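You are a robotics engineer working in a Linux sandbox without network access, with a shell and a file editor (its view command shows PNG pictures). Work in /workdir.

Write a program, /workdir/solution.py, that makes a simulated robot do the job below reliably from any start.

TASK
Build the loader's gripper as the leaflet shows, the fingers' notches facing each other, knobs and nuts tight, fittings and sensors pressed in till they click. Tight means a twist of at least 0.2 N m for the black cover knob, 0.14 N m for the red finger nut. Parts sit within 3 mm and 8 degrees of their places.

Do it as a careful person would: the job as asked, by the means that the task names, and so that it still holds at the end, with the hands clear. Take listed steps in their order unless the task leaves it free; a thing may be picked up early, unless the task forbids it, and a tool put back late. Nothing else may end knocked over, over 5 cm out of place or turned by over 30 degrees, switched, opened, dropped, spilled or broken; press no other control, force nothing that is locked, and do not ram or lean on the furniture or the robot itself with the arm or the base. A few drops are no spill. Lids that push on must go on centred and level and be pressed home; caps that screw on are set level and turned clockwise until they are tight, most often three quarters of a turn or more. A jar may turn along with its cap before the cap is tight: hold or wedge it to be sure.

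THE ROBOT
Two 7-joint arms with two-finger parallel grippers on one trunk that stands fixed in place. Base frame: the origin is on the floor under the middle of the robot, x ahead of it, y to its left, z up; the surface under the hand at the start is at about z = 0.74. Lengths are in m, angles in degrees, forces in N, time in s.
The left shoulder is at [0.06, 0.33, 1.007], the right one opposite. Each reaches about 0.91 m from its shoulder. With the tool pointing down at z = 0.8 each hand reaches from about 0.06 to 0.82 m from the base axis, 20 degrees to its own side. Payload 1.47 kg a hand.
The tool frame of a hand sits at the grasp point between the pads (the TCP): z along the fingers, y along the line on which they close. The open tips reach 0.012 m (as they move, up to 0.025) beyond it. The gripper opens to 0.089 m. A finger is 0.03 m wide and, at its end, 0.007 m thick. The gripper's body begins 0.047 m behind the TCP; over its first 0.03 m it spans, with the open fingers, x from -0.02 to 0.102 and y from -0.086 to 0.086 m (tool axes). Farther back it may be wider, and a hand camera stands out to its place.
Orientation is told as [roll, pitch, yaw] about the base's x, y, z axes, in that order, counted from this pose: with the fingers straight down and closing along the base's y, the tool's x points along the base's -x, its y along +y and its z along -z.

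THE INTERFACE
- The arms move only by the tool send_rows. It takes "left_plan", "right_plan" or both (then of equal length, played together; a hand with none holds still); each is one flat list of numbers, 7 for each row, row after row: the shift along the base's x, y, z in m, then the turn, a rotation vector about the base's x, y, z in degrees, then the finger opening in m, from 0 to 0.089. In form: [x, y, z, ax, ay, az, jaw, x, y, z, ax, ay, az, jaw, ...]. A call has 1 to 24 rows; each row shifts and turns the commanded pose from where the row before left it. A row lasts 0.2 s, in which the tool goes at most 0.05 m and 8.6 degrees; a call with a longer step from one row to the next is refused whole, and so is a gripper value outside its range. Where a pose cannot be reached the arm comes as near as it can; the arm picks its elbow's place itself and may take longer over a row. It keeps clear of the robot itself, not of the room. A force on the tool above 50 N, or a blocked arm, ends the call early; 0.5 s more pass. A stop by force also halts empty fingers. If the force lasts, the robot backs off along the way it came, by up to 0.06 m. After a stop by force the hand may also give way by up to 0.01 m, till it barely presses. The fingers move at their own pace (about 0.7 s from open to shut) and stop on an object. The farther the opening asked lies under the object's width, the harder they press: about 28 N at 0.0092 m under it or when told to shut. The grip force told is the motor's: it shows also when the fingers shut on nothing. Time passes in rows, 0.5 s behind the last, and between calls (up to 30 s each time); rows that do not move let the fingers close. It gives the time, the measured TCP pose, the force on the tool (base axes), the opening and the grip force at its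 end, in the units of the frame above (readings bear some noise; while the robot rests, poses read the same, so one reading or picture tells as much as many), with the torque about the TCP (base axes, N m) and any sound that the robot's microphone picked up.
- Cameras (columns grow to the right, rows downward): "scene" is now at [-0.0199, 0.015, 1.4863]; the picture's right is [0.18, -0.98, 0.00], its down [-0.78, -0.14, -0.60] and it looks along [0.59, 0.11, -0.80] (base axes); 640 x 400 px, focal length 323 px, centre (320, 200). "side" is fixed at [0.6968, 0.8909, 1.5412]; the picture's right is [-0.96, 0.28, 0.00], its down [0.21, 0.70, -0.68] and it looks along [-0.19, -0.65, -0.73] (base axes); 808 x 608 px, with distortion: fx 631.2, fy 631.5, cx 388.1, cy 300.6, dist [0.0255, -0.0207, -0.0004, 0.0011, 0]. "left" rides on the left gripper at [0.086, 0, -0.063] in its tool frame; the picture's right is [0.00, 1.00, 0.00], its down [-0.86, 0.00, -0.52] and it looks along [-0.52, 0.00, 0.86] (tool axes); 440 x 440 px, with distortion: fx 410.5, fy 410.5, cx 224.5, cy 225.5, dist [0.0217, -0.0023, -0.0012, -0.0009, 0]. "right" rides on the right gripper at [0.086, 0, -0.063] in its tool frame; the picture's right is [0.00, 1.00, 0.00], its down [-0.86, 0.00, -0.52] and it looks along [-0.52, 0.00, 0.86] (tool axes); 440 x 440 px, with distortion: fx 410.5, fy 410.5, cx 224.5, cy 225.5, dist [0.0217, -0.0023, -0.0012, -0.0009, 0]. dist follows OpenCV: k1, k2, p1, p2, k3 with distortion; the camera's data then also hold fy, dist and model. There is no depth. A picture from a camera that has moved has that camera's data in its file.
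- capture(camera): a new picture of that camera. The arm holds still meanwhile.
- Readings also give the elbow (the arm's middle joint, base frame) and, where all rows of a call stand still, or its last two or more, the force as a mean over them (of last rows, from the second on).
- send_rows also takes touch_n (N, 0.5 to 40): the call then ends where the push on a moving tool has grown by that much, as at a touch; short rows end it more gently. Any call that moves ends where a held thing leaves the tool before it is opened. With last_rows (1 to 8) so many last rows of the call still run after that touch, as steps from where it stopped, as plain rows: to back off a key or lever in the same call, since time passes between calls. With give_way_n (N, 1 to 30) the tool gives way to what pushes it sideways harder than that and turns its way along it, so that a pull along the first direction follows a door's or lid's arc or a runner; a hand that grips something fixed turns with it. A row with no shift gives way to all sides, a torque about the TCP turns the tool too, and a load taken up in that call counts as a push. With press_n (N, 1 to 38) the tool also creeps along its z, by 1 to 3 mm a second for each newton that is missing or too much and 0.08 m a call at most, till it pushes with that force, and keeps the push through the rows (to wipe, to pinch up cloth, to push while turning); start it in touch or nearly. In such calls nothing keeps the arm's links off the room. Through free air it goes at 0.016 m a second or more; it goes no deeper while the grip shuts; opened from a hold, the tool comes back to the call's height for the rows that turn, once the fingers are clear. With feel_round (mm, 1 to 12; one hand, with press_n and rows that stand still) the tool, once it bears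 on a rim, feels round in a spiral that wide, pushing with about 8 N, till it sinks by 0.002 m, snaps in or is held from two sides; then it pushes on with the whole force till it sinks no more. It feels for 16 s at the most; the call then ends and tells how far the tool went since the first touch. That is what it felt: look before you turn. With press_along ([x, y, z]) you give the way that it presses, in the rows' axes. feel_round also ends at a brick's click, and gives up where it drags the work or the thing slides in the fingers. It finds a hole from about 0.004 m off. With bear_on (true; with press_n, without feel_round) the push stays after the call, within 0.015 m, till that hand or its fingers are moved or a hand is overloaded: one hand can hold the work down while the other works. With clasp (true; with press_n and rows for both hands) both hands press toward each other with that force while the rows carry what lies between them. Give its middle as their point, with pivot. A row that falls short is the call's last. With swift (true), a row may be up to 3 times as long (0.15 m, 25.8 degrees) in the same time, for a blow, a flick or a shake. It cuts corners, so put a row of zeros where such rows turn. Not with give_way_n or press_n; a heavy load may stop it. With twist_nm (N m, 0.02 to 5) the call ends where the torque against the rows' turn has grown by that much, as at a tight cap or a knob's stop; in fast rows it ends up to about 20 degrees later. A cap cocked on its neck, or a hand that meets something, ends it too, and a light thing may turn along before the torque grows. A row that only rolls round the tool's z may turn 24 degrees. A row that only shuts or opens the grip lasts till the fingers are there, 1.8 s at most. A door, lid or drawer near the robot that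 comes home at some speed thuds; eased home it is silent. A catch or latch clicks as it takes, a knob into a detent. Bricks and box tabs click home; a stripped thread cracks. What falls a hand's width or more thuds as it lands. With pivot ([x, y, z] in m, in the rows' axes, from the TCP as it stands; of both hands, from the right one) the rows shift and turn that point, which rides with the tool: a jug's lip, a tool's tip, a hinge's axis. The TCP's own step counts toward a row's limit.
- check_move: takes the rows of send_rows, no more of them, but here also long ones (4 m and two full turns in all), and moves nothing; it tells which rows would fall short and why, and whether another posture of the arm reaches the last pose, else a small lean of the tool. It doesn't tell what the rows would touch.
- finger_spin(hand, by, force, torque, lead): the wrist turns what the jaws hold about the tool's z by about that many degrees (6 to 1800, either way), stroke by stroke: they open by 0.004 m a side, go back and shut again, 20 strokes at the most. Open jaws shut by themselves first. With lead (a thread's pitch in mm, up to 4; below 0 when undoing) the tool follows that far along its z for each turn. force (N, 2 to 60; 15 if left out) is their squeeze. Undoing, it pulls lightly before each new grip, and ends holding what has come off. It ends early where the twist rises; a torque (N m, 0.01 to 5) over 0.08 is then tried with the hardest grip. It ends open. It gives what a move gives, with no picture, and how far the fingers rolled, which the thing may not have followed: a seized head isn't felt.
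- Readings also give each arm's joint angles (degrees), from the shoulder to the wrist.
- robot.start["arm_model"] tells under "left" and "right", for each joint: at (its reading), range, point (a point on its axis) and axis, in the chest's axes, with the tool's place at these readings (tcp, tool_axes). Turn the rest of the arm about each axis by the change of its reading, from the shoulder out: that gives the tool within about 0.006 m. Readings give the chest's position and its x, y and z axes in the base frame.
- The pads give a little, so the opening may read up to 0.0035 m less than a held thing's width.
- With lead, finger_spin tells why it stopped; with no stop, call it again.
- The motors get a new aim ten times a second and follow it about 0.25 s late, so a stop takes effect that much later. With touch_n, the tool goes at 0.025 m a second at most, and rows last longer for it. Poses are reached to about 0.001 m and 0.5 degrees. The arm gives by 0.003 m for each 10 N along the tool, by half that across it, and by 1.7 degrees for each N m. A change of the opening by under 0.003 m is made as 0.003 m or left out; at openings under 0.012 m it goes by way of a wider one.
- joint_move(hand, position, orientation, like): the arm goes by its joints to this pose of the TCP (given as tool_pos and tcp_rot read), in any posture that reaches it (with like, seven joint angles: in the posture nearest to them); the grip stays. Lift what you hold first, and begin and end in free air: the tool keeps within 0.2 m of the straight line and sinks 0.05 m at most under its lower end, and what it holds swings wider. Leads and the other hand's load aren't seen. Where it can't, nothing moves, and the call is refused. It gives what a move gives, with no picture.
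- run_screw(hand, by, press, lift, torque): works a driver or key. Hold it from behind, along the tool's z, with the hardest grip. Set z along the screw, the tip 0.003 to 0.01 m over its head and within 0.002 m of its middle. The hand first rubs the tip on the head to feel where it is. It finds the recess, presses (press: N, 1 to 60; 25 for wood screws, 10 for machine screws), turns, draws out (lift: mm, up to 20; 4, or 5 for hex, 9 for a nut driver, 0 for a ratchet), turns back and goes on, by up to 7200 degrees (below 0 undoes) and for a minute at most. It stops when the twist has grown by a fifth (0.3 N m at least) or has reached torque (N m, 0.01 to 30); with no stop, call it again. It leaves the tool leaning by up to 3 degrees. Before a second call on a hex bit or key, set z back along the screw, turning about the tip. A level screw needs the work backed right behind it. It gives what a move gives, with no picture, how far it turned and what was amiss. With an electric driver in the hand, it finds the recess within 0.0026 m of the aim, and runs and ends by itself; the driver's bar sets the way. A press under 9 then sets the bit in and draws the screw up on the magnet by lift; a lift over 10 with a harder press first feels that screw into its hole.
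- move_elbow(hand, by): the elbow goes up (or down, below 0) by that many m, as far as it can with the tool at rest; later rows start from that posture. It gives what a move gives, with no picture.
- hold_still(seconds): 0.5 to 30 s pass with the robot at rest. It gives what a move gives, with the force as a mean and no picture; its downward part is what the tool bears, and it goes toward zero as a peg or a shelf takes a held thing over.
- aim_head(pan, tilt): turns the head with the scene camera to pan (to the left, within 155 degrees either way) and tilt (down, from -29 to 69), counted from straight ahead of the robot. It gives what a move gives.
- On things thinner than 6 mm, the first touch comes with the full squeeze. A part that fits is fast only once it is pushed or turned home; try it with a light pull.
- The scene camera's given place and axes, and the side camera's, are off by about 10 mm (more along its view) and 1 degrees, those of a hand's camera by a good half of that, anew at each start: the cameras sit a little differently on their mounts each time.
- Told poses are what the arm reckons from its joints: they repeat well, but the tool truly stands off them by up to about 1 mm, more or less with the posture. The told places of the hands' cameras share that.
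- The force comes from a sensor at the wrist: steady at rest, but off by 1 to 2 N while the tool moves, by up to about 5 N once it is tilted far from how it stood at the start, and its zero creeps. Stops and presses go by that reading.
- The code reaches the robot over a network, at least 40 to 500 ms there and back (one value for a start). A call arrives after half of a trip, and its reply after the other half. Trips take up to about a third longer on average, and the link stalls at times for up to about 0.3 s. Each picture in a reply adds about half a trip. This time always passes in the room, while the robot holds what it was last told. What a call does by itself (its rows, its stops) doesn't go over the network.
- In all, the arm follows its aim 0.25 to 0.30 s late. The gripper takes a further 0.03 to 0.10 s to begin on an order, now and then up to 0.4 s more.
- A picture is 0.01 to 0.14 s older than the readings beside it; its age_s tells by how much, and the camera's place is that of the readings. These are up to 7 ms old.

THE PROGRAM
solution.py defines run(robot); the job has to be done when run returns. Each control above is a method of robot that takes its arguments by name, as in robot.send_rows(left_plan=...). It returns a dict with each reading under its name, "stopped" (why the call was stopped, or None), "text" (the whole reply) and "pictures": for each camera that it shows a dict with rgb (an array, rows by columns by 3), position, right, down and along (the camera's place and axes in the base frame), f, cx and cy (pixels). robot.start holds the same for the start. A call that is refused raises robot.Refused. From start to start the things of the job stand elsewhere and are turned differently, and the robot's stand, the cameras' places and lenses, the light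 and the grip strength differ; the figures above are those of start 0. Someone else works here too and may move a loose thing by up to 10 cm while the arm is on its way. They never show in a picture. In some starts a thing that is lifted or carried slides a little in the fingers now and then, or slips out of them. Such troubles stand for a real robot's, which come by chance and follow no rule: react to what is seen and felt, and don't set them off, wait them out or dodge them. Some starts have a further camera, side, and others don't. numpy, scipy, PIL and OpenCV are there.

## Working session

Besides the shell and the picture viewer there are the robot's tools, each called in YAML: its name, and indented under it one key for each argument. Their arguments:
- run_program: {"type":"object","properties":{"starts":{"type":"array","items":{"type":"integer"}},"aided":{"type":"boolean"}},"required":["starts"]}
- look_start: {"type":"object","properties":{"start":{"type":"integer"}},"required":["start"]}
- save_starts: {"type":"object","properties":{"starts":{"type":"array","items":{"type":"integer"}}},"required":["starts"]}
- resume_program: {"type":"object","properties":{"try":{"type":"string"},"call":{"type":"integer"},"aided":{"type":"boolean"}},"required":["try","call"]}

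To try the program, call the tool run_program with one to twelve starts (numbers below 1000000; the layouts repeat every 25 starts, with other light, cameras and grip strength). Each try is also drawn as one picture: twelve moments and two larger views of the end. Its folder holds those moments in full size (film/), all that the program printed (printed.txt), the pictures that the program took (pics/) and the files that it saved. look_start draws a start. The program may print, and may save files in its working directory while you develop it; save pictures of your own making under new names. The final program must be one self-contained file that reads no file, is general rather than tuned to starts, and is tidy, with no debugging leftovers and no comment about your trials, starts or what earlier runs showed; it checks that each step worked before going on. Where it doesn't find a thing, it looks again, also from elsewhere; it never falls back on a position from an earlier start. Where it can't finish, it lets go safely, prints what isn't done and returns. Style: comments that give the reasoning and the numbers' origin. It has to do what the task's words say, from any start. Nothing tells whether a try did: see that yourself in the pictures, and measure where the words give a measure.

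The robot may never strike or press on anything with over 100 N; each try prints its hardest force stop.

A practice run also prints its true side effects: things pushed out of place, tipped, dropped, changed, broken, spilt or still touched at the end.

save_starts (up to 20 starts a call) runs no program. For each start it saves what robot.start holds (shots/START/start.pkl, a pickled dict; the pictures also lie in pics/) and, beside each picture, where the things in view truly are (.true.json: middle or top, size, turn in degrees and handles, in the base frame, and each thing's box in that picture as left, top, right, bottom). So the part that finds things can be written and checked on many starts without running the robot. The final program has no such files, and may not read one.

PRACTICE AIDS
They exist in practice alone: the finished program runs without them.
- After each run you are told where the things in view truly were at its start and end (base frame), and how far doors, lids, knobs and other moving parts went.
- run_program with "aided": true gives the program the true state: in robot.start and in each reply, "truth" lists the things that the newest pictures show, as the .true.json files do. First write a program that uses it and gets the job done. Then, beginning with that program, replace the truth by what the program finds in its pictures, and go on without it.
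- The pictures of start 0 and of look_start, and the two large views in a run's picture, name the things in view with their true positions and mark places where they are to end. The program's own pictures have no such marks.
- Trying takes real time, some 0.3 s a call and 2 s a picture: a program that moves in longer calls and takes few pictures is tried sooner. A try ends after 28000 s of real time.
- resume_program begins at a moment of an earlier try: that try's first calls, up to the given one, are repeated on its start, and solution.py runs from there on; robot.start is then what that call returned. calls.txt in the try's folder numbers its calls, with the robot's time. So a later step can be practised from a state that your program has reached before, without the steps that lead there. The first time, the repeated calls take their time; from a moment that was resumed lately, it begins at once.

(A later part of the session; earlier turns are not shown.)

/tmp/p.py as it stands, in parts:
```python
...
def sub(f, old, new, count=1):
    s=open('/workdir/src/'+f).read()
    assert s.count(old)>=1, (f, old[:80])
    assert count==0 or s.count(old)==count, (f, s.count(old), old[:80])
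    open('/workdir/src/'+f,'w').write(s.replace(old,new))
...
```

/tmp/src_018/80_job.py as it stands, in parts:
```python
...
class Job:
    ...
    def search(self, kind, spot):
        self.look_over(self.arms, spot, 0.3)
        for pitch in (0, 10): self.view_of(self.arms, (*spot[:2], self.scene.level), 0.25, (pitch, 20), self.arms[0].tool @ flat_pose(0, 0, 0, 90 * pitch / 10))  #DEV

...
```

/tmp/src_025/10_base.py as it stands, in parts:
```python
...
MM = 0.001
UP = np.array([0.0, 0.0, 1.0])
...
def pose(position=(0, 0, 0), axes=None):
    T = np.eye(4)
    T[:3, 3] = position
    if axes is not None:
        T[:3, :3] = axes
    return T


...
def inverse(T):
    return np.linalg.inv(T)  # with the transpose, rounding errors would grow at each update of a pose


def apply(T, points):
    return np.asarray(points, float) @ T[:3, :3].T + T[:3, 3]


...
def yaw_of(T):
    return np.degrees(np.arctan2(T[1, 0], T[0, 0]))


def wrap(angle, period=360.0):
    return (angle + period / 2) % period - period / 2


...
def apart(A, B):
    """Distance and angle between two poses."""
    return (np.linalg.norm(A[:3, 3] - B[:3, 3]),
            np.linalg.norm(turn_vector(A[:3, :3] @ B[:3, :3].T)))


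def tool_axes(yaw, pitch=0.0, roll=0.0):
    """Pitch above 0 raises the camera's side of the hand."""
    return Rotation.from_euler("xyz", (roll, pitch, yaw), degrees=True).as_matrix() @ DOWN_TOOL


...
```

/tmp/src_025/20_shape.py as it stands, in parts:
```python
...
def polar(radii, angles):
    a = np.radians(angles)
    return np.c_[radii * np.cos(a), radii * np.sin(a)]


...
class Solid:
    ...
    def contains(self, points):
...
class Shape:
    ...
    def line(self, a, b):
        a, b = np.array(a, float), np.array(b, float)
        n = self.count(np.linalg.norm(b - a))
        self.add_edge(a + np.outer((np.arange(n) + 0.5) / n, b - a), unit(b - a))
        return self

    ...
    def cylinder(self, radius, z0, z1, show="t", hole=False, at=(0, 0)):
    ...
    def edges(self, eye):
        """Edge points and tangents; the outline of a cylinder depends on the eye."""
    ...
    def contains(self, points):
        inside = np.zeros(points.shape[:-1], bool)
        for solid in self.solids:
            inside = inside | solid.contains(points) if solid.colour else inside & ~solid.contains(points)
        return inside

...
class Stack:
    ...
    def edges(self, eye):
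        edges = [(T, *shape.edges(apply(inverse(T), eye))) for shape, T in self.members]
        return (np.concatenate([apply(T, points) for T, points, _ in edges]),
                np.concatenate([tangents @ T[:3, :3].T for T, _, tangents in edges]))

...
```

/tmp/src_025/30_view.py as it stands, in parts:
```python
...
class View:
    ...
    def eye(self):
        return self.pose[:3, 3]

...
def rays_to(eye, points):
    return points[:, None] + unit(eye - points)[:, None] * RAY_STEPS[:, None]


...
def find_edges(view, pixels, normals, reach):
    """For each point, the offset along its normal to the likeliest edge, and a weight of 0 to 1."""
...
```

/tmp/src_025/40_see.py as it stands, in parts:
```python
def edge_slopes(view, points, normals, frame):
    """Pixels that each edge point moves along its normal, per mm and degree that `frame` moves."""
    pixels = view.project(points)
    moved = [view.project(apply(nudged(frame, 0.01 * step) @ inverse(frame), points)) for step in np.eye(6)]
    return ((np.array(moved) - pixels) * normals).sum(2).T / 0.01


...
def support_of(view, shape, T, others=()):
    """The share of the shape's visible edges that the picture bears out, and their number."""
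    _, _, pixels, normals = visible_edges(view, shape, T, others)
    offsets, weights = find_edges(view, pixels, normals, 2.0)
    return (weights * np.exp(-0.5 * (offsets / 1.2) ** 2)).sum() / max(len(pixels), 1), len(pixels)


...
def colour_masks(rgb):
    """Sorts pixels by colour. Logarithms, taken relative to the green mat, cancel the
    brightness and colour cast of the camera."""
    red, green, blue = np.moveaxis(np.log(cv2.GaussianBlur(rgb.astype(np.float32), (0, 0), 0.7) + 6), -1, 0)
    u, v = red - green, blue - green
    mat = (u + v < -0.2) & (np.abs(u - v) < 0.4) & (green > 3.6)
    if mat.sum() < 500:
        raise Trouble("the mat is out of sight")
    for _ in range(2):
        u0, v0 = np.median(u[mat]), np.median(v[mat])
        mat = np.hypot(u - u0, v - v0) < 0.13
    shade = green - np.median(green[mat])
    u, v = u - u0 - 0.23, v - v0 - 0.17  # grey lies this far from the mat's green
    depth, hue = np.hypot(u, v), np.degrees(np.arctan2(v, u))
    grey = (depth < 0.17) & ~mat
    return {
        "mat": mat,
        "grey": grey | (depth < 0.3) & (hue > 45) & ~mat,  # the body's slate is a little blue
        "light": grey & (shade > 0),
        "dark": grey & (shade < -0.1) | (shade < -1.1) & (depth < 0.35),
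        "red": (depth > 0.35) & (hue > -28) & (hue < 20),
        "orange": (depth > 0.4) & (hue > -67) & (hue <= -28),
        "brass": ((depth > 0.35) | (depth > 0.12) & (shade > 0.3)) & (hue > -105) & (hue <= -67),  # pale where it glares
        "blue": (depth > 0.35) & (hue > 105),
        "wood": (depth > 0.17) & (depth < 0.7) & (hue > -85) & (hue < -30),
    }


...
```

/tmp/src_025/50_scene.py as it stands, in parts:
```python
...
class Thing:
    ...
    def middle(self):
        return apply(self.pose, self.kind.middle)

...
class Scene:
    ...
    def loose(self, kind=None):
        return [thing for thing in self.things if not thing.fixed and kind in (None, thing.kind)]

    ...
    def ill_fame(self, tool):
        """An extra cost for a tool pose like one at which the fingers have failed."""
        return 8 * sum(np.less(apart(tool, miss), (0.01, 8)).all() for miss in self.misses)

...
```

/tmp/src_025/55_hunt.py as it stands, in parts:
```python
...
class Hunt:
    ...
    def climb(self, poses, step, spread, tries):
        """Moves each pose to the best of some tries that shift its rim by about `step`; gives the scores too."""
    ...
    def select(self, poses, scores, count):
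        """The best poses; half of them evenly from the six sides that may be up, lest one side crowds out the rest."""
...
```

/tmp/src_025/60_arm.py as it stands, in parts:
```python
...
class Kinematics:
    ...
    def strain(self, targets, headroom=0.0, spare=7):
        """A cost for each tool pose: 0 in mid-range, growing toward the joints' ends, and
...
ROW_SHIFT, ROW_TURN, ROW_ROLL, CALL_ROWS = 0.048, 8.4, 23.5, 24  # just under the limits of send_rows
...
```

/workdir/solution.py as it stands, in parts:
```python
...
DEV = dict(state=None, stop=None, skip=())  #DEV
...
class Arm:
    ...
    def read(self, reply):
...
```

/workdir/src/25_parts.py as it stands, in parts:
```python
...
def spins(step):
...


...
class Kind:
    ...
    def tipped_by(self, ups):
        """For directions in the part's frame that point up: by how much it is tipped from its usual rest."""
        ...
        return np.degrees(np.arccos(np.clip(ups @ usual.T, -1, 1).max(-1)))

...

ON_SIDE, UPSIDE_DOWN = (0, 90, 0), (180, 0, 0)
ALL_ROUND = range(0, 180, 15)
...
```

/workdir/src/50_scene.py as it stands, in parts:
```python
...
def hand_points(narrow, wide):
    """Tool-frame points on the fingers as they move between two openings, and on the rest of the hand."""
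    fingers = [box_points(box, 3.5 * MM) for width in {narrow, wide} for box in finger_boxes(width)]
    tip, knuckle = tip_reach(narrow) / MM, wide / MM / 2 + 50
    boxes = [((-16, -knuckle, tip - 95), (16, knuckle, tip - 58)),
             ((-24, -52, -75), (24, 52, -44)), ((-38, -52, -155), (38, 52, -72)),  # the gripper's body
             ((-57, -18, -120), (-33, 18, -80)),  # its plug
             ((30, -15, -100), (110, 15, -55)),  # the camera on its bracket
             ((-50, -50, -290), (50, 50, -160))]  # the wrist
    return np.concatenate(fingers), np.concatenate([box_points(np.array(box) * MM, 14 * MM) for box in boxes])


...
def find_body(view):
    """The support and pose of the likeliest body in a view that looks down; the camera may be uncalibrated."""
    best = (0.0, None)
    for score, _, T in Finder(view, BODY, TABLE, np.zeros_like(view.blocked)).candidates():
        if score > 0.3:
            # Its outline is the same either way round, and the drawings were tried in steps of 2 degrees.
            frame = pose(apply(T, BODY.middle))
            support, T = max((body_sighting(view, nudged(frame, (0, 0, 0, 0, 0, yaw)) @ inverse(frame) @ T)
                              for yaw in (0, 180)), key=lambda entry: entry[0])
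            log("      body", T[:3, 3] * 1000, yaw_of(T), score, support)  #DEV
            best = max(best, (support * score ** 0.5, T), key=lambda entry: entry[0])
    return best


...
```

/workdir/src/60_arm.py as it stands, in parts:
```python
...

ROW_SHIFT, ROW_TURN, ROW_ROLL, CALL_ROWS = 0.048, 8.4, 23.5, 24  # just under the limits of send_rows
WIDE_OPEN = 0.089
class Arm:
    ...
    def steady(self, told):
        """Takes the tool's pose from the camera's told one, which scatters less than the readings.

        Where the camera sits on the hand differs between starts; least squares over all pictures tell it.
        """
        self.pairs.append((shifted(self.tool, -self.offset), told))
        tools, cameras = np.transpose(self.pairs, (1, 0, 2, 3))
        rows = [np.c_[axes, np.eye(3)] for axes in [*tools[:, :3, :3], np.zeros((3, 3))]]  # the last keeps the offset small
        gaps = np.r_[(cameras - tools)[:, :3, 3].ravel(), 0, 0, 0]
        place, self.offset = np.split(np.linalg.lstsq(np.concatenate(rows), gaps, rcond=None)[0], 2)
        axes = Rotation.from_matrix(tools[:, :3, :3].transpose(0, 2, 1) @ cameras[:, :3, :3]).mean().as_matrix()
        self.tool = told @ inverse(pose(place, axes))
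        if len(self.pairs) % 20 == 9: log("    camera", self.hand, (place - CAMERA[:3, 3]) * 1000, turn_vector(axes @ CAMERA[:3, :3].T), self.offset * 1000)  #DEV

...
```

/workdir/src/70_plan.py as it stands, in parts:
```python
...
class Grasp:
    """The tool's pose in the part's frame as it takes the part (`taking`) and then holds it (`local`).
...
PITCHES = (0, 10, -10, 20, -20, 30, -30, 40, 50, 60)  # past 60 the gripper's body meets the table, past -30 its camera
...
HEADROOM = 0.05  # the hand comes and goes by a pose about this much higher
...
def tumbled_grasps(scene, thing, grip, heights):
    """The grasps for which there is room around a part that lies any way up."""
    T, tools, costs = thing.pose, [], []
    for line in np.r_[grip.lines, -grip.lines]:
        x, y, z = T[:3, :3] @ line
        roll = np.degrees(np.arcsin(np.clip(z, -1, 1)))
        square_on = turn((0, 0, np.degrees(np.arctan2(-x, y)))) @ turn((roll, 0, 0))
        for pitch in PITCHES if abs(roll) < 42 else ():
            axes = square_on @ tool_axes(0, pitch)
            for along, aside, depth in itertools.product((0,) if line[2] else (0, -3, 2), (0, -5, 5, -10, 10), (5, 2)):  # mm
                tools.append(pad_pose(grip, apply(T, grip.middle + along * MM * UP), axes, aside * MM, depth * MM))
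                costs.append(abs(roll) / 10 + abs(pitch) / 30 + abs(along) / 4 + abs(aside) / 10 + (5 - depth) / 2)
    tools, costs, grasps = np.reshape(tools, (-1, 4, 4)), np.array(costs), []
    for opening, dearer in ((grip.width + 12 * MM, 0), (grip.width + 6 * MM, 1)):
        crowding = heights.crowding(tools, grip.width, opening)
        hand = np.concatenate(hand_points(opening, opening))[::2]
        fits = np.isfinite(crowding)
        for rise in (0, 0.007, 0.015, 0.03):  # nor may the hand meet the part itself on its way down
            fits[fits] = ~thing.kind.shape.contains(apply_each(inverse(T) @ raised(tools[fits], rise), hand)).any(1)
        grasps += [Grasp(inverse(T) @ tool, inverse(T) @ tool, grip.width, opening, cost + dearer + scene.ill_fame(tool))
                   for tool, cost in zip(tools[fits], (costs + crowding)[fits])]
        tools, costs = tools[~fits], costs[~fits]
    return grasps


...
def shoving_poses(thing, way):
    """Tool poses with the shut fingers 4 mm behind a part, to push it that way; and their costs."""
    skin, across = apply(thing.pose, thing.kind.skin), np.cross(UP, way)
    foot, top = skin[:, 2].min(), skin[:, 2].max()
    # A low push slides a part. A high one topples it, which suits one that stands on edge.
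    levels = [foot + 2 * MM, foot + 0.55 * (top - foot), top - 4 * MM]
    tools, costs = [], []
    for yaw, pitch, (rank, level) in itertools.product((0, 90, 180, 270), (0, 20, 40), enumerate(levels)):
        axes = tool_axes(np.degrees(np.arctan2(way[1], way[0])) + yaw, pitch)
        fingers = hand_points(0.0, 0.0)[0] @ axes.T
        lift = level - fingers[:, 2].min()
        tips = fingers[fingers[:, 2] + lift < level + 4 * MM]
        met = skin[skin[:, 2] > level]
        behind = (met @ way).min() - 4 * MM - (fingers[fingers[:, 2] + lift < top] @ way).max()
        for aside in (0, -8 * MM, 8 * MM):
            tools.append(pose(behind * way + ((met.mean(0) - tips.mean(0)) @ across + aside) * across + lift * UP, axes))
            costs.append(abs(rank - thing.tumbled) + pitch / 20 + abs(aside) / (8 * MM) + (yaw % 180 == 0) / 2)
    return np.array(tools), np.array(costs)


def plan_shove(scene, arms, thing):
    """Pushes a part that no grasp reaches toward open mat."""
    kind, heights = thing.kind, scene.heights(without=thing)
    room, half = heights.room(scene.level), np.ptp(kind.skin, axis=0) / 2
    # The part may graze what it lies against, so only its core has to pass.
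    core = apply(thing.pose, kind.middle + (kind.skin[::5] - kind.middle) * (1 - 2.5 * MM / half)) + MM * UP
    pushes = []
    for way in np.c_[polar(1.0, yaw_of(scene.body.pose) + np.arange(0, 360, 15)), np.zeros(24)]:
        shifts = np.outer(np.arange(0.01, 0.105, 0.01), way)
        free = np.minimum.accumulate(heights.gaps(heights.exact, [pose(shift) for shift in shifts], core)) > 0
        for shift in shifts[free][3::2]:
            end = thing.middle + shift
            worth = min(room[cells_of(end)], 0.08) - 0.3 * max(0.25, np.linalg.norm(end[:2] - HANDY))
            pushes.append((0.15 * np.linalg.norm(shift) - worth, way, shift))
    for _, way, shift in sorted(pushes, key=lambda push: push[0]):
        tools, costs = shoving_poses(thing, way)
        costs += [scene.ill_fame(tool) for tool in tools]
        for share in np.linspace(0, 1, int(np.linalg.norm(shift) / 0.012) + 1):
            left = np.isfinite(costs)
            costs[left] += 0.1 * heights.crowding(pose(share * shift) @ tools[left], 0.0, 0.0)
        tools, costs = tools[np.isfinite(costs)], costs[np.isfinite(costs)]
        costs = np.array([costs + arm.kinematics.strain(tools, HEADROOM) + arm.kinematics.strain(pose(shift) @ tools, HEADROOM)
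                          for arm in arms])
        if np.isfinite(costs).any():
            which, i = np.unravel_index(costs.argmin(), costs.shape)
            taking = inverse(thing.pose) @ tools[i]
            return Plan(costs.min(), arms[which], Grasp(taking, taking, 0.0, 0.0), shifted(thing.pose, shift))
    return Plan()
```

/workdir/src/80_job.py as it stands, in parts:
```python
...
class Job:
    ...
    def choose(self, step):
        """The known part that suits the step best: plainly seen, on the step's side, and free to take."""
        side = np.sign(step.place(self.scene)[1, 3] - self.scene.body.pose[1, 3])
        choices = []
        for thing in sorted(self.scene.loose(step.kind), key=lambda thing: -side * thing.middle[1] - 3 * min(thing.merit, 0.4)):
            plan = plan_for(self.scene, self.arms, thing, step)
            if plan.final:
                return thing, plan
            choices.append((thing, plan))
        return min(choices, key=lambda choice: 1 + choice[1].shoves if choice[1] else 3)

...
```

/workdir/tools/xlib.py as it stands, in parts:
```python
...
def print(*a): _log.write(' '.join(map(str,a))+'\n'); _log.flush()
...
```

```bash
cd /workdir && python3 tools/build.py --final && head -30 solution.py && awk 'length>120{n++} END{print n" lines over 120"}' solution.py && awk '{print length}' solution.py | sort -n | tail -1 && cat src/20_shape.py
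```

```text
2464 lines
import functools
import itertools

import cv2
import numpy as np
from scipy import ndimage, optimize
from scipy.spatial.transform import Rotation

MM = 0.001
UP = np.array([0.0, 0.0, 1.0])
DOWN_TOOL = np.diag([-1.0, 1.0, -1.0])  # tool axes at roll = pitch = yaw = 0
HANDS = ("left", "right")


class Trouble(Exception):
    """A step did not work out; the caller looks again and retries."""


# --------------------------------------------------------------------------
# Poses: 4 x 4 matrices, metres; angles in degrees
# --------------------------------------------------------------------------

def turn(vector):
    return Rotation.from_rotvec(vector, degrees=True).as_matrix()


def turn_vector(matrix):
    return Rotation.from_matrix(matrix).as_rotvec(degrees=True)


18 lines over 120
128


# --------------------------------------------------------------------------
# Shapes: stacks of prisms and cylinders, given in mm
# --------------------------------------------------------------------------

COLOURS = ("none", "any", "mat", "grey", "light", "dark", "red", "orange", "brass", "blue", "wood")


def rect(x0, x1, y0, y1):
    return np.array([[x0, y0], [x1, y0], [x1, y1], [x0, y1]], float)


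def square(side):
    return rect(-side / 2, side / 2, -side / 2, side / 2)


def polar(radii, angles):
    a = np.radians(angles)
    return np.c_[radii * np.cos(a), radii * np.sin(a)]


def in_polygon(corners, x, y):
    inside = np.zeros(x.shape, bool)
    for (ax, ay), (bx, by) in zip(corners, np.roll(corners, -1, 0)):
        if ay != by:
            inside ^= ((ay > y) != (by > y)) & (x < ax + (y - ay) * (bx - ax) / (by - ay))
    return inside


class Solid:
    """A prism (corners) or a cylinder (centre and radius) along z; without a colour, a hole."""

    def __init__(self, outline, radius, z0, z1, colour):
        self.outline, self.radius, self.colour = outline, radius, colour
        low, high = (outline.min(0), outline.max(0)) if radius is None else (outline - radius, outline + radius)
        self.low, self.high = np.r_[low, z0], np.r_[high, z1]

    def contains(self, points):
        x, y, z = np.moveaxis(points, -1, 0)
        (x0, y0, z0), (x1, y1, z1) = self.low, self.high
        hit = (z > z0) & (z < z1) & (x > x0) & (x < x1) & (y > y0) & (y < y1)
        if self.radius is None:
            hit[hit] = in_polygon(self.outline, x[hit], y[hit])
        else:
            hit[hit] = np.hypot(x[hit] - self.outline[0], y[hit] - self.outline[1]) < self.radius
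        return hit


class Shape:
    """A solid, and points along those of its edges that show in a picture.

    `show` names the edges to use: t(op), b(ottom) and s(ides).
    """

    def __init__(self, step=1.5):
        self.step = step
        self.colour = "light"
        self.solids = []
        self.points = np.zeros((0, 3))
        self.tangents = np.zeros((0, 3))
        self.limbs = []

    def paint(self, colour):
        """Sets the colour of the solids that follow."""
        self.colour = colour
        return self

    def count(self, length):
        return max(1, int(round(length / self.step)))

    def add_edge(self, points, tangents):
        self.points = np.r_[self.points, points * MM]
        self.tangents = np.r_[self.tangents, np.broadcast_to(tangents, points.shape)]

    def line(self, a, b):
        a, b = np.array(a, float), np.array(b, float)
        n = self.count(np.linalg.norm(b - a))
        self.add_edge(a + np.outer((np.arange(n) + 0.5) / n, b - a), unit(b - a))
        return self

    def ring(self, radius, z, at=(0, 0)):
        n = max(12, self.count(2 * np.pi * radius))
        spokes = polar(1.0, np.arange(n) * 360 / n)
        self.add_edge(np.c_[at + radius * spokes, np.full(n, z)],
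                      np.c_[-spokes[:, 1], spokes[:, 0], np.zeros(n)])
        return self

    def prism(self, corners, z0, z1, show="t", hole=False):
        self.solids.append(Solid(corners * MM, None, z0 * MM, z1 * MM, None if hole else self.colour))
        for a, b in zip(corners, np.roll(corners, -1, 0)):
            for key, z in (("t", z1), ("b", z0)):
                if key in show:
                    self.line((*a, z), (*b, z))
            if "s" in show:
                self.line((*a, z0), (*a, z1))
        return self

    def cylinder(self, radius, z0, z1, show="t", hole=False, at=(0, 0)):
        centre = np.array(at, float) * MM
        self.solids.append(Solid(centre, radius * MM, z0 * MM, z1 * MM, None if hole else self.colour))
        for key, z in (("t", z1), ("b", z0)):
            if key in show:
                self.ring(radius, z, at)
        if "s" in show:
            n = self.count(z1 - z0)
            self.limbs.append((centre, radius * MM, (z0 + (z1 - z0) * (np.arange(n) + 0.5) / n) * MM))
        return self

    def edges(self, eye):
        """Edge points and tangents; the outline of a cylinder depends on the eye."""
        points, tangents = [self.points], [self.tangents]
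        for centre, radius, heights in self.limbs:
            to_eye = eye[:2] - centre
            bearing = np.degrees(np.arctan2(to_eye[1], to_eye[0]))
            half = np.degrees(np.arccos(min(1.0, radius / np.linalg.norm(to_eye))))
            for xy in centre + polar(radius, [bearing - half, bearing + half]):
                points.append(np.c_[np.tile(xy, (len(heights), 1)), heights])
                tangents.append(np.tile(UP, (len(heights), 1)))
        return np.concatenate(points), np.concatenate(tangents)

    def contains(self, points):
        inside = np.zeros(points.shape[:-1], bool)
        for solid in self.solids:
            inside = inside | solid.contains(points) if solid.colour else inside & ~solid.contains(points)
        return inside

    def bounds(self):
        solids = [solid for solid in self.solids if solid.colour]
        return np.array([np.min([s.low for s in solids], 0), np.max([s.high for s in solids], 0)])

    def with_all_edges(self):
        """The same solid for a part that may lie any way up."""
        twin, (low, high) = Shape(self.step), self.bounds()
        for solid in self.solids:
            z0, z1 = max(solid.low[2], low[2] - 0.01 * MM) / MM, min(solid.high[2], high[2] + 0.01 * MM) / MM
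            hole = not solid.colour
            show = "tb" if hole or len(solid.outline) > 8 else "tbs"
            if solid.radius is None:
                twin.prism(solid.outline / MM, z0, z1, show, hole)
            else:
                twin.cylinder(solid.radius / MM, z0, z1, show, hole, solid.outline / MM)
        return twin

    def skin(self, step):
        """Points of a grid that lie just under the surface, and their colours."""
        faces = np.array([(s.low + 0.1 * MM, s.high - 0.1 * MM) for s in self.solids if s.colour]).reshape(-1, 3)
        spans = [np.union1d(np.arange(at.min(), at.max(), step), at) for at in faces.T]
        grid = np.stack(np.meshgrid(*spans, indexing="ij"), -1)
        inside = self.contains(grid)
        points = grid[inside & ~ndimage.binary_erosion(inside)]
        colours = np.zeros(len(points), int)
        for solid in self.solids:
            if solid.colour:
                colours[solid.contains(points)] = COLOURS.index(solid.colour)
        return points, colours


class Stack:
    """Shapes at fixed poses, which are fitted as one."""

    def __init__(self, members):
        self.members = members

    def edges(self, eye):
        edges = [(T, *shape.edges(apply(inverse(T), eye))) for shape, T in self.members]
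        return (np.concatenate([apply(T, points) for T, points, _ in edges]),
                np.concatenate([tangents @ T[:3, :3].T for T, _, tangents in edges]))

    def contains(self, points):
        return np.any([shape.contains(apply(inverse(T), points)) for shape, T in self.members], 0)
```

```bash
cd /workdir && sed -n 95,206p src/40_see.py; cat src/55_hunt.py
```

```text
    return {
        "mat": mat,
        "grey": grey | (depth < 0.3) & (hue > 45) & ~mat,  # the body's slate is a little blue
        "light": grey & (shade > 0),
        "dark": grey & (shade < -0.1) | (shade < -1.1) & (depth < 0.35),
        "red": (depth > 0.35) & (hue > -28) & (hue < 20),
        "orange": (depth > 0.4) & (hue > -67) & (hue <= -28),
        "brass": ((depth > 0.35) | (depth > 0.12) & (shade > 0.3)) & (hue > -105) & (hue <= -67),  # pale where it glares
        "blue": (depth > 0.35) & (hue > 105),
        "wood": (depth > 0.17) & (depth < 0.7) & (hue > -85) & (hue < -30),
    }


def disc(radius):
    size = 2 * int(round(radius)) + 1
    return cv2.getStructuringElement(cv2.MORPH_ELLIPSE, (size, size))


def grown(mask, radius):
    return cv2.dilate(mask.astype(np.uint8), disc(radius)) > 0


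def silhouette(view, kind, T, margin):
    """The pixels that a thing covers, and `margin` pixels around."""
    mask = np.zeros(view.blocked.shape, np.uint8)
    pixels = np.round(view.project(apply(T, kind.skin))).astype(int)
    inside = ((pixels >= 0) & (pixels < mask.shape[::-1])).all(1)
    mask[pixels[inside, 1], pixels[inside, 0]] = 1
    gap = kind.grain * view.focal[0] / np.linalg.norm(apply(T, kind.middle) - view.eye)
    return grown(mask, margin + 0.7 * gap)


class Finder:
    """Slides drawings of a kind, in each rest and yaw, over the patches of its colour."""

    MARGIN = 60  # pixels of unseen space around the picture, so that things on its border can match

    def __init__(self, view, kind, level, ignored):
        self.view, self.kind, self.level = view, kind, level
        masks = view.masks
        metres_per_pixel = (view.eye[2] - level) / view.focal[0]
        self.scale = min(1.0, metres_per_pixel / (1.5 * kind.grain))
        self.pixel = metres_per_pixel / self.scale
        seen = ~view.blocked & ~ignored
        self.own = [COLOURS[c] for c in np.unique(kind.colours)]
        self.inner = {name: self.shrunk(seen * (2.0 * masks[name] - 1)) for name in self.own}
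        # Around a thing lies mat. Its own colour there speaks most against it.
        self.outer = self.shrunk(seen * (0.7 * ~masks["mat"] + 0.6 * masks[kind.main_colour] - 0.4)) + 0.4
        self.patches = self.shrunk(seen & masks[kind.main_colour]) > 0.5

    def shrunk(self, image):
        small = cv2.resize(image.astype(np.float32), None, fx=self.scale, fy=self.scale, interpolation=cv2.INTER_AREA)
        return np.pad(small, self.MARGIN)

    def to_small(self, pixels):
        return (pixels + 0.5) * self.scale - 0.5 + self.MARGIN

    def to_level(self, small, z):
        return self.view.on_level((np.array(small) - self.MARGIN + 0.5) / self.scale - 0.5, z)[0]

    def score_map(self, T, colours, window):
        """Scores (1 at best) for shifts of the drawing that keep its middle inside the window."""
        points = apply(T, self.kind.skin)
        order = np.argsort(points[:, 2])
        pixels = np.round(self.to_small(self.view.project(points[order]))).astype(int)
        blur = 2 if self.scale > 0.75 else 1  # colours bleed by a pixel or two
        rim = int(np.ceil(3 * MM / self.pixel)) + blur
        corner = pixels.min(0) - rim
        drawing = np.zeros((pixels.max(0) + rim + 1 - corner)[::-1], np.uint8)
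        drawing[pixels[:, 1] - corner[1], pixels[:, 0] - corner[0]] = colours[order]
        halo = grown(drawing, rim) & ~grown(drawing, blur)
        middle = self.to_small(self.view.project(apply(T, self.kind.middle))) - corner
        left, top = np.maximum(window[0] - middle, 0).astype(int)
        right, bottom = (window[1] - middle + drawing.shape[::-1] + 1).astype(int)
        if min(np.array(self.outer[top:bottom, left:right].shape) - drawing.shape) < 0:
            return np.zeros((1, 1)), middle

        def overlap(image, mask):
            return cv2.matchTemplate(image[top:bottom, left:right], mask.astype(np.float32), cv2.TM_CCORR)

        score = sum(overlap(self.inner[name], drawing == COLOURS.index(name)) for name in self.own)
        score = score / (drawing > COLOURS.index("any")).sum() - overlap(self.outer, halo) / halo.sum()
        return score, middle + (left, top)

    def best_in(self, window, rest):
        kind = self.kind
        spot = self.to_level(window.mean(0), self.level)
        # Bare metal mirrors the mat, except on faces that look up.
        colours = kind.colours.copy()
        covered = kind.shape.contains(kind.skin + rest.axes[2] * kind.grain)
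        colours[covered & (colours == COLOURS.index("light"))] = COLOURS.index("any")
        step = min(15.0, np.degrees(5.5 * MM / kind.radius))
        best = (-1.0, None)
        for yaw in np.linspace(0, rest.period, max(1, int(rest.period / step)), endpoint=False):
            T = kind.lying(rest, *spot[:2], self.level, yaw)
            scores, origin = self.score_map(T, colours, window)
            if scores.max() > best[0]:
                peak = origin + np.unravel_index(scores.argmax(), scores.shape)[::-1]
                found = self.to_level(peak, apply(T, kind.middle)[2])
                best = (float(scores.max()), kind.lying(rest, *found[:2], self.level, yaw))
        return best

    def candidates(self):
        """(score, rest, pose) for each patch of the right colour and size."""
        _, _, stats, _ = cv2.connectedComponentsWithStats(grown(self.patches, 1).astype(np.uint8))
        least = 0.35 * (self.kind.radius / self.pixel) ** 2
        for x, y, width, height, area in stats[1:]:
            if area > least and max(width, height) > 0.5 * self.kind.radius / self.pixel:
                for rest in self.kind.rests:
                    score, T = self.best_in(np.array([(x, y), (x + width, y + height)]), rest)
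                    if T is not None:
                        yield score, rest, T


# --------------------------------------------------------------------------
# Finding a part that has fallen: it may lie any way up, on the mat or on the assembly
# --------------------------------------------------------------------------

def spread_directions(count):
    """Unit vectors spread evenly over the sphere, a golden angle apart."""
    z = (2 * np.arange(count) + 1) / count - 1
    return np.c_[polar(np.sqrt(1 - z * z), np.arange(count) * 137.5), z]


SIGHT_LINES = spread_directions(150)


@functools.cache
def aspects(kind):
    """For each line of sight: samples of the edges and faces that show, and how much of each there is."""
    shape, table = kind.tumbled_shape, []
    for line in SIGHT_LINES:
        eye = kind.middle + 0.25 * line
        points, tangents = shape.edges(eye)
        lengths = np.cumsum(np.linalg.norm(np.cross(tangents, line), axis=1) * ~shape.contains(rays_to(eye, points)).any(1))
        edges = np.searchsorted(lengths, (np.arange(72) + 0.5) / 72 * lengths[-1])
        nearest_first = np.argsort(-kind.skin @ line)
        across = np.round(kind.skin[nearest_first] @ np.linalg.svd([line])[2][1:].T / (2 * kind.grain))
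        front = nearest_first[np.unique(across @ (1, 1000), return_index=True)[1]]
        faces = front[np.random.default_rng(0).permutation(len(front))[:48]]
        table.append((points[edges], tangents[edges], lengths[-1], kind.skin[faces], kind.colours[faces], len(front)))
    points, tangents, lengths, faces, colours, areas = map(np.array, zip(*table))
    return points, tangents, lengths / lengths.mean(), faces, colours, areas / areas.mean()


class Evidence:
    """What a view shows of a kind's colours and of edges, apart from the known things."""

    def __init__(self, scene, kind, view):
        self.view, self.kind, masks = view, kind, view.masks
        # Distance in whole mm, with the colour in its last digits, so that one minimum finds both.
        nearest = np.full(view.blocked.shape, 1e6, np.float32)
        known_edges = np.zeros(view.contrast.shape, bool)
        for thing in scene.things:
            points = apply(thing.pose, thing.kind.skin)
            pixels = np.round(view.project(points)).astype(int)
            shown = view.shows(pixels, 0)
            coded = np.round(np.linalg.norm(points - view.eye, axis=1) / MM) * 100 + thing.kind.colours
            np.minimum.at(nearest, tuple(pixels[shown].T[::-1]), coded[shown].astype(np.float32))
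            if shown.any():
                _, _, pixels, normals = visible_edges(view, thing.shape, thing.pose, scene.solids([thing]))
                for side in (-1, 0, 1):
                    known_edges[((facing(normals) + side) % 8, *np.round(pixels).astype(int).T[::-1])] = True
        distance, known = np.divmod(cv2.erode(nearest, disc(2)).astype(int), 100)
        self.depth = np.where(view.blocked | scene.backdrop(view, known > 0), 0, distance * MM)
        self.depth[[0, -1]] = self.depth[:, [0, -1]] = 0  # points outside the picture count as hidden

        self.colours = np.zeros((len(COLOURS), *known.shape), np.float32)
        for index in np.unique(kind.colours):
            name = COLOURS[index]
            own = masks["grey" if name == "light" else name]  # metal is light only where it faces up
            expected = (known == index) | (known == COLOURS.index("grey")) & (name in ("light", "dark"))
            self.colours[index] = np.where(own, ~grown(expected, 2), np.where(masks["mat"], -1.0, -0.6))

        sharp = view.contrast.clip(0) * np.array([~grown(layer, 2) for layer in known_edges])
        self.edges = {spread: np.array([cv2.GaussianBlur(cv2.dilate(layer, disc(spread)), (0, 0), 0.3 + 0.7 * spread)
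                                        for layer in sharp]) for spread in (0, 1, 3)}

    def lookup(self, points):
        """The points' pixels, their rows and columns, and which of the points nothing known hides."""
        pixels = self.view.project(points)
        u, v = np.moveaxis(np.clip(np.round(pixels).astype(int), 0, np.array(self.depth.shape[::-1]) - 1), -1, 0)
        return pixels, v, u, np.linalg.norm(points - self.view.eye, axis=-1) < self.depth[v, u] + 5 * MM

    def promise(self, points):
        """Up to 1 where the kind's colour shows around a point, down to -1 over the bare mat."""
        size = self.kind.radius * self.view.focal[0] / np.linalg.norm(points.mean(0) - self.view.eye)
        _, v, u, shown = self.lookup(points)
        return cv2.GaussianBlur(self.colours[COLOURS.index(self.kind.main_colour)], (0, 0), 0.25 * size)[v, u] * shown

    def scores(self, poses, spread):
        """How well the view bears out the part at each pose, its edges to within `spread` pixels."""
        eyes = np.einsum("nji,nj->ni", poses[:, :3, :3], self.view.eye - poses[:, :3, 3]) - self.kind.middle
        which = (eyes @ SIGHT_LINES.T).argmax(1)
        points, tangents, lengths, faces, colours, areas = (column[which] for column in aspects(self.kind))
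        pixels, v, u, shown = self.lookup(apply_each(poses, points))
        along = self.view.project(apply_each(poses, points + tangents * MM)) - pixels
        outline = ((self.edges[spread][facing(along[..., ::-1] * (1, -1)), v, u] - 0.2) * shown).mean(1)
        _, v, u, shown = self.lookup(apply_each(poses, faces))
        return 2 * outline * lengths + 0.7 * (self.colours[colours, v, u] * shown).mean(1) * areas


class Hunt:
    """Scatters guesses of a lost part's pose and lets the best of them climb, in several views at once."""

    def __init__(self, scene, kind, views):
        self.kind, self.views, self.others = kind, views, scene.solids()
        self.heights = scene.heights().exact
        self.evidence = [Evidence(scene, kind, view) for view in views]
        self.random = np.random.default_rng(0)

    def scores(self, poses, spread):
        return np.concatenate([np.mean([evidence.scores(poses[first:first + 2000], spread) for evidence in self.evidence], 0)
                               for first in range(0, len(poses), 2000)])

    def placed(self, middles, axes):
        poses = np.tile(np.eye(4), (len(axes), 1, 1))
        poses[:, :3, :3], poses[:, :3, 3] = axes, middles - axes @ self.kind.middle
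        return poses

    def guesses(self, last, reach, count=6000):
        """Poses that rest on the map: as the part was last known, in its usual rest, and any way up."""
        spots = last.middle + self.random.uniform(-reach, reach, (20 * count, 3))
        spots[:, 2] = self.heights[cells_of(spots)] + 8 * MM
        odds = np.exp(4 * np.mean([evidence.promise(spots) for evidence in self.evidence], 0))
        spots = np.r_[last.middle + self.random.normal(0, 0.012, (count, 3)),
                      self.random.choice(spots, 3 * count, p=odds / odds.sum())]
        yaws = turn(np.outer(self.random.uniform(0, 360, count), UP))
        axes = np.r_[np.tile(last.pose[:3, :3], (2 * count, 1, 1)), yaws @ self.kind.rests[0].axes]
        axes = turn(self.random.normal(0, 1, (len(axes), 3)) * self.random.uniform(0, 25, (len(axes), 1))) @ axes
        poses = self.placed(spots, np.r_[axes, Rotation.from_quat(self.random.normal(0, 1, (count, 4))).as_matrix()])
        return raised(poses, -Heights.gaps(self.heights, poses, self.kind.skin[::len(self.kind.skin) // 150]))

    def climb(self, poses, step, spread, tries):
        """Moves each pose to the best of some tries that shift its rim by about `step`; gives the scores too."""
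        noise = self.random.normal(0, 0.6, (len(poses), tries, 6)) * step
        noise[:, 0] = 0
        noise, poses = noise.reshape(-1, 6), np.repeat(poses, tries, 0)
        middles = apply_each(poses, self.kind.middle[None])[:, 0] + noise[:, :3]
        poses = self.placed(middles, turn(np.degrees(1.5 * noise[:, 3:] / self.kind.radius)) @ poses[:, :3, :3])
        scores = self.scores(poses, spread).reshape(-1, tries)
        return poses[np.arange(len(scores)) * tries + scores.argmax(1)], scores.max(1)

    def polish(self, T):
        for reach in (4, 3, 2, 2, 1.5, 1.5):
            frame, rows = pose(apply(T, self.kind.middle)), []
            for view in self.views:
                _, points, pixels, normals = visible_edges(view, self.kind.tumbled_shape, T, self.others)
                rows.append((edge_slopes(view, apply(T, points), normals, frame), *find_edges(view, pixels, normals, reach)))
            step = robust_step(*map(np.concatenate, zip(*rows)), reach, np.zeros(6), np.array([2.0, 2, 2, 5, 5, 5]))
            T = nudged(frame, step) @ inverse(frame) @ T
        return T

    def select(self, poses, scores, count):
        """The best poses; half of them evenly from the six sides that may be up, lest one side crowds out the rest."""
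        order = np.argsort(-scores)
        ups = poses[order, 2, :3]
        sides = np.c_[ups, -ups].argmax(1)
        chosen = np.arange(len(order)) < count // 2
        for side in range(6):
            chosen[np.flatnonzero(sides == side)[:count // 12]] = True
        return poses[order[chosen]]

    def merit(self, T):
        """The share of the part's edges that the views bear out; a part that barely shows counts less."""
        supports, counts = np.transpose([support_of(view, self.kind.tumbled_shape, T, self.others) for view in self.views])
        return supports @ counts / (counts.sum() + 30)

    def find(self, last, reach):
        """The likeliest pose within `reach` of where the part was last known, as a Thing."""
        poses = self.guesses(last, reach)
        scores = self.scores(poses, 3)
        for count, step, spread in ((600, 6, 3), (360, 5, 3), (240, 4, 3), (144, 3, 3), (96, 2, 1), (48, 1.5, 1), (24, 1, 1)):
            poses = self.select(poses, scores, count)
            for _ in range(3):
                poses, scores = self.climb(poses, step * MM, spread, 10 + 600 // count)
        poses = np.array([self.polish(T) for T in self.select(poses, scores, 24)])
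        merits = np.array([self.merit(T) for T in poses])
        best = np.argmax(merits + 0.2 * self.scores(poses, 0))
        return Thing(self.kind, poses[best], merits[best], tumbled=True)
```

```bash
cd /workdir && for f in src/*.py; do awk -v f=$(basename $f) '!/#DEV$/{l=$0; sub(/  #FINAL$/,"",l); if(length(l)>120) print f":"NR": "l}' $f; done; python3 - <<'EOF'
import ast,re,collections
src=open('/workdir/solution.py').read(); t=ast.parse(src)
names=collections.Counter(re.findall(r'[A-Za-z_]\w*',src))
for n in ast.walk(t):
    if isinstance(n,(ast.FunctionDef,ast.ClassDef)) and names[n.name]<2: print('unused def',n.name)
for n in t.body:
    if isinstance(n,ast.Assign):
        for x in ast.walk(n.targets[0]):
            if isinstance(x,ast.Name) and names[x.id]<2: print('unused const',x.id)
st={n.attr for n in ast.walk(t) if isinstance(n,ast.Attribute) and isinstance(n.ctx,ast.Store)}; ld={n.attr for n in ast.walk(t) if isinstance(n,ast.Attribute) and isinstance(n.ctx,ast.Load)}
print('attrs never read',st-ld)
for f in ast.walk(t):
    if isinstance(f,ast.FunctionDef):
        s={n.id for n in ast.walk(f) if isinstance(n,ast.Name) and isinstance(n.ctx,ast.Store)}|{a.arg for a in f.args.args}; l={n.id for n in ast.walk(f) if isinstance(n,ast.Name) and isinstance(n.ctx,ast.Load)}
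        u=s-l-{'_','self'}
        if u: print('unused local',f.name,u)
print([ (i+1,l) for i,l in enumerate(src.splitlines()) if re.search(r'\b(log|DEV|FINAL|trial|start \d|runs?)\b',l) and 'np.log' not in l])
EOF
```

```text
25_parts.py:36:         self.lines = UP[None] if bearings is None else np.c_[polar(1.0, np.array(bearings, float)), np.zeros(len(bearings))]
25_parts.py:141:     [Rest(period=45)], Grip((0, 0, 10), np.arange(22.5, 180, 45), 28.5, 5.5, -1), spins(15), [Grip((0, 0, 7.8), None, 15.6)])
25_parts.py:151:     Shape(0.8).paint("red").cylinder(9.2, 0, 4.5, "").cylinder(11.75, 4, 15.8, "ts").cylinder(3.6, -1, 15.81, hole=True),
40_see.py:102:         "brass": ((depth > 0.35) | (depth > 0.12) & (shade > 0.3)) & (hue > -105) & (hue <= -67),  # pale where it glares
55_hunt.py:23:         lengths = np.cumsum(np.linalg.norm(np.cross(tangents, line), axis=1) * ~shape.contains(rays_to(eye, points)).any(1))
55_hunt.py:101:         return np.concatenate([np.mean([evidence.scores(poses[first:first + 2000], spread) for evidence in self.evidence], 0)
55_hunt.py:137:                 rows.append((edge_slopes(view, apply(T, points), normals, frame), *find_edges(view, pixels, normals, reach)))
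55_hunt.py:154:         supports, counts = np.transpose([support_of(view, self.kind.tumbled_shape, T, self.others) for view in self.views])
55_hunt.py:161:         for count, step, spread in ((600, 6, 3), (360, 5, 3), (240, 4, 3), (144, 3, 3), (96, 2, 1), (48, 1.5, 1), (24, 1, 1)):
60_arm.py:230:         rows = [np.c_[axes, np.eye(3)] for axes in [*tools[:, :3, :3], np.zeros((3, 3))]]  # the last keeps the offset small
70_plan.py:213:             for along, aside, depth in itertools.product((0,) if line[2] else (0, -3, 2), (0, -5, 5, -10, 10), (5, 2)):  # mm
70_plan.py:223:         grasps += [Grasp(inverse(T) @ tool, inverse(T) @ tool, grip.width, opening, cost + dearer + scene.ill_fame(tool))
70_plan.py:252:         costs[row] = tipped / 12 + (tipped > 25) * (6 + np.abs(wrap(tipped, 90)) / 10) + (part_low - lows[row]) / (2 * MM)
70_plan.py:284:             tools.append(pose(behind * way + ((met.mean(0) - tips.mean(0)) @ across + aside) * across + lift * UP, axes))
70_plan.py:310:         costs = np.array([costs + arm.kinematics.strain(tools, HEADROOM) + arm.kinematics.strain(pose(shift) @ tools, HEADROOM)
80_job.py:222:         for thing in sorted(self.scene.loose(step.kind), key=lambda thing: -side * thing.middle[1] - 3 * min(thing.merit, 0.4)):
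80_job.py:530:         costs = np.array([crowding + arm.kinematics.strain(options, HEADROOM) + 5 * np.linalg.norm(arm.tool[:3, 3] - top)
80_job.py:612:                 if kind.tipped_by(thing.pose[2, :3]) < 7 and thing.middle[2] < apply(settled, kind.middle)[2] + 2.5 * MM:
unused def __bool__
unused const UPSIDE_DOWN
unused const ROW_ROLL
attrs never read set()
[(357, '    """Origin under the post; the toothed bar runs toward -x."""'), (844, '        run = np.cumsum(np.r_[0, moves + swings])'), (846, '        at_ends = np.minimum(run, run[-1] - run) < 0.03'), (853, '        return (levels - np.abs(run[:, None] - run)).max(1)'), (1304, '            for _ in range(2):  # the second pass leaves out joints that run into their ends'), (1514, '    """The posts stand in the middle of the cover\'s slots, 53 mm out; the left rack\'s bar runs in front."""'), (2463, 'def run(robot):')]
```

```bash
cd /workdir && cat > src/00_head.py <<'EOF'
"""Builds the loader's gripper from the parts on the mat, in the leaflet's order.

Seeing: each part has a small model, which is found in the hand cameras' pictures by its colour
and then fitted by its edges. The share of a model's edges that a picture bears out is called its
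support: 0.6 to 0.9 for a right pose, under 0.4 for one that is off by a millimetre or more. The
fixed body serves to calibrate both cameras, and as the reference just before each insertion.

Planning: arm, grasp and goal are chosen by cost, over a height map of the table and the arm model.
Costs have no unit; 1 stands for a mild drawback, such as a hand that leans by 15 degrees.

Doing: each step takes a part, watches it in the fingers, lowers it in by touch, screws it tight or
presses it till it clicks, and looks whether it sits. A step that fails raises Trouble and is tried
anew; a part that has fallen is looked for and laid back on the mat first.
"""

EOF
cat > /tmp/e.py <<'EOF'
exec(open('/workdir/tools/p.py').read())
sub('25_parts.py', '''        self.lines = UP[None] if bearings is None else np.c_[polar(1.0, np.array(bearings, float)), np.zeros(len(bearings))]
''', '''        self.lines = UP[None] if bearings is None else level_ways(bearings)
''')
sub('20_shape.py', '''def in_polygon(''', '''def level_ways(bearings):
    return np.c_[polar(1.0, np.array(bearings, float)), np.zeros(len(bearings))]


def in_polygon(''')
sub('70_plan.py', 'np.c_[polar(1.0, yaw_of(scene.body.pose) + np.arange(0, 360, 15)), np.zeros(24)]', 'level_ways(yaw_of(scene.body.pose) + np.arange(0, 360, 15))')
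sub('25_parts.py', '28.5, 5.5, -1), spins(15), [Grip', '28.5, 5.5, -1), spins(15),\n    [Grip')
sub('25_parts.py', '.cylinder(11.75, 4, 15.8, "ts").cylinder(3.6', '.cylinder(11.75, 4, 15.8, "ts")\n    .cylinder(3.6')
sub('25_parts.py', 'ON_SIDE, UPSIDE_DOWN = (0, 90, 0), (180, 0, 0)', 'ON_SIDE = (0, 90, 0)')
sub('40_see.py', '''        "brass": ((depth > 0.35) | (depth > 0.12) & (shade > 0.3)) & (hue > -105) & (hue <= -67),  # pale where it glares
''', '''        "brass": ((depth > 0.35) | (depth > 0.12) & (shade > 0.3)) & (hue > -105) & (hue <= -67),  # glare pales it
''')
sub('40_see.py', '''    brightness and colour cast of the camera."""''', '''    brightness and colour cast of the camera. The limits lie halfway between the kit's colours:
    by hue (degrees), depth (distance from grey) and shade (against the mat)."""''')
sub('55_hunt.py', '''        lengths = np.cumsum(np.linalg.norm(np.cross(tangents, line), axis=1) * ~shape.contains(rays_to(eye, points)).any(1))
''', '''        hidden = shape.contains(rays_to(eye, points)).any(1)
        lengths = np.cumsum(np.linalg.norm(np.cross(tangents, line), axis=1) * ~hidden)
''')
sub('55_hunt.py', '''        return np.concatenate([np.mean([evidence.scores(poses[first:first + 2000], spread) for evidence in self.evidence], 0)
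                               for first in range(0, len(poses), 2000)])
''', '''        batches = np.split(poses, range(2000, len(poses), 2000))  # to bound the memory
        return np.concatenate([np.mean([each.scores(batch, spread) for each in self.evidence], 0) for batch in batches])
''')
sub('55_hunt.py', '''                rows.append((edge_slopes(view, apply(T, points), normals, frame), *find_edges(view, pixels, normals, reach)))
''', '''                slopes = edge_slopes(view, apply(T, points), normals, frame)
                rows.append((slopes, *find_edges(view, pixels, normals, reach)))
''')
sub('55_hunt.py', '''        supports, counts = np.transpose([support_of(view, self.kind.tumbled_shape, T, self.others) for view in self.views])
''', '''        shape = self.kind.tumbled_shape
        supports, counts = np.transpose([support_of(view, shape, T, self.others) for view in self.views])
''')
sub('55_hunt.py', '''        for count, step, spread in ((600, 6, 3), (360, 5, 3), (240, 4, 3), (144, 3, 3), (96, 2, 1), (48, 1.5, 1), (24, 1, 1)):
            poses = self.select(poses, scores, count)
            for _ in range(3):
                poses, scores = self.climb(poses, step * MM, spread, 10 + 600 // count)
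''', '''        # From the guesses' spacing of about 6 mm down to 1 mm, with ever fewer of them.
        for count, step in zip((600, 360, 240, 144, 96, 48, 24), (6, 5, 4, 3, 2, 1.5, 1)):
            poses = self.select(poses, scores, count)
            for _ in range(3):
                poses, scores = self.climb(poses, step * MM, 3 if step > 2 else 1, 10 + 600 // count)
''')
sub('60_arm.py', '''        rows = [np.c_[axes, np.eye(3)] for axes in [*tools[:, :3, :3], np.zeros((3, 3))]]  # the last keeps the offset small
''', '''        # A last row asks for no offset, which decides the matter while the hand has hardly turned.
        rows = [np.c_[axes, np.eye(3)] for axes in [*tools[:, :3, :3], np.zeros((3, 3))]]
''')
sub('60_arm.py', 'Where the camera sits on the hand differs between starts; least squares over all pictures tell it.', 'Where the camera sits on the hand is known only to some mm; least squares over all pictures tell it.')
sub('60_arm.py', 'ROW_SHIFT, ROW_TURN, ROW_ROLL, CALL_ROWS = 0.048, 8.4, 23.5, 24', 'ROW_SHIFT, ROW_TURN, CALL_ROWS = 0.048, 8.4, 24')
sub('70_plan.py', '''        for pitch in PITCHES if abs(roll) < 42 else ():
            axes = square_on @ tool_axes(0, pitch)
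            for along, aside, depth in itertools.product((0,) if line[2] else (0, -3, 2), (0, -5, 5, -10, 10), (5, 2)):  # mm
''', '''        alongs = (0,) if line[2] else (0, -3, 2)
        for pitch in PITCHES if abs(roll) < 42 else ():
            axes = square_on @ tool_axes(0, pitch)
            for along, aside, depth in itertools.product(alongs, (0, -5, 5, -10, 10), (5, 2)):  # mm
''')
sub('70_plan.py', '''        grasps += [Grasp(inverse(T) @ tool, inverse(T) @ tool, grip.width, opening, cost + dearer + scene.ill_fame(tool))
                   for tool, cost in zip(tools[fits], (costs + crowding)[fits])]
''', '''        grasps += [Grasp(inverse(T) @ tool, inverse(T) @ tool, grip.width, opening, cost + scene.ill_fame(tool))
                   for tool, cost in zip(tools[fits], (costs + crowding + dearer)[fits])]
''')
sub('70_plan.py', '''        costs[row] = tipped / 12 + (tipped > 25) * (6 + np.abs(wrap(tipped, 90)) / 10) + (part_low - lows[row]) / (2 * MM)
''', '''        fall = part_low - lows[row]
        costs[row] = tipped / 12 + (tipped > 25) * (6 + np.abs(wrap(tipped, 90)) / 10) + fall / (2 * MM)
''')
sub('70_plan.py', '''        for aside in (0, -8 * MM, 8 * MM):
            tools.append(pose(behind * way + ((met.mean(0) - tips.mean(0)) @ across + aside) * across + lift * UP, axes))
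''', '''        centred = (met.mean(0) - tips.mean(0)) @ across
        for aside in (0, -8 * MM, 8 * MM):
            tools.append(pose(behind * way + (centred + aside) * across + lift * UP, axes))
''')
sub('70_plan.py', '''        costs = np.array([costs + arm.kinematics.strain(tools, HEADROOM) + arm.kinematics.strain(pose(shift) @ tools, HEADROOM)
                          for arm in arms])
''', '''        costs = np.array([costs + sum(arm.kinematics.strain(ends, HEADROOM) for ends in (tools, pose(shift) @ tools))
                          for arm in arms])
''')
sub('80_job.py', '''        for thing in sorted(self.scene.loose(step.kind), key=lambda thing: -side * thing.middle[1] - 3 * min(thing.merit, 0.4)):
''', '''        for thing in sorted(self.scene.loose(step.kind), key=lambda one: -side * one.middle[1] - 3 * min(one.merit, 0.4)):
''')
sub('80_job.py', '''        choices = []
        for thing in sorted(self.scene.loose(step.kind), key=lambda one: -side * one.middle[1] - 3 * min(one.merit, 0.4)):
''', '''        known, choices = self.scene.loose(step.kind), []
        for thing in sorted(known, key=lambda thing: -side * thing.middle[1] - 3 * min(thing.merit, 0.4)):
''')
sub('80_job.py', '''        costs = np.array([crowding + arm.kinematics.strain(options, HEADROOM) + 5 * np.linalg.norm(arm.tool[:3, 3] - top)
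                          for arm in self.arms])
''', '''        costs = np.array([arm.kinematics.strain(options, HEADROOM) + 5 * np.linalg.norm(arm.tool[:3, 3] - top)
                          for arm in self.arms]) + crowding
''')
sub('80_job.py', '''                if kind.tipped_by(thing.pose[2, :3]) < 7 and thing.middle[2] < apply(settled, kind.middle)[2] + 2.5 * MM:
''', '''                on_mat = thing.middle[2] < apply(settled, kind.middle)[2] + 2.5 * MM
                if on_mat and kind.tipped_by(thing.pose[2, :3]) < 7:
''')
sub('50_scene.py', '''            # Its outline is the same either way round, and the drawings were tried in steps of 2 degrees.
''', '''            # Its outline is the same either way round; its edges tell the two apart.
''')
sub('50_scene.py', '''    """Tool-frame points on the fingers as they move between two openings, and on the rest of the hand."""''',
 '''    """Tool-frame points on the fingers as they move between two openings, and on the rest of the hand.

    The boxes (mm) enclose the hand as the other hand's camera shows it.
    """''')
EOF
grep -n "hand_points" -A3 src/50_scene.py | head -8; ls; grep -rn "plug" --include=*.md . 2>/dev/null | head -3
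```

```text
24:def hand_points(narrow, wide):
25-    """Tool-frame points on the fingers as they move between two openings, and on the rest of the hand."""
26-    fingers = [box_points(box, 3.5 * MM) for width in {narrow, wide} for box in finger_boxes(width)]
27-    tip, knuckle = tip_reach(narrow) / MM, wide / MM / 2 + 50
--
75:        fingers, rest = hand_points(narrow, wide)
76-        fits = (self.gaps(self.tight, tools, fingers) > 0.5 * MM) & (self.gaps(self.loose, tools, rest) > 4 * MM)
77-        return np.where(fits, self.gaps(self.loose, tools, fingers) < 0, np.inf)
backup_016.py
backup_018.py
backup_021.py
backup_025.py
exp
pics
runs
shots
solution.py
src
src_018_backup
start0
tools
v
./NOTES.md:3:- leaflet order: pinion, 2 racks (left slide's bar at the front), cover, 2 knobs, 2 risers, 2 fingers, 2 nuts, sensors (outer holes, plug end down)+fittings (inner, blue up)
```

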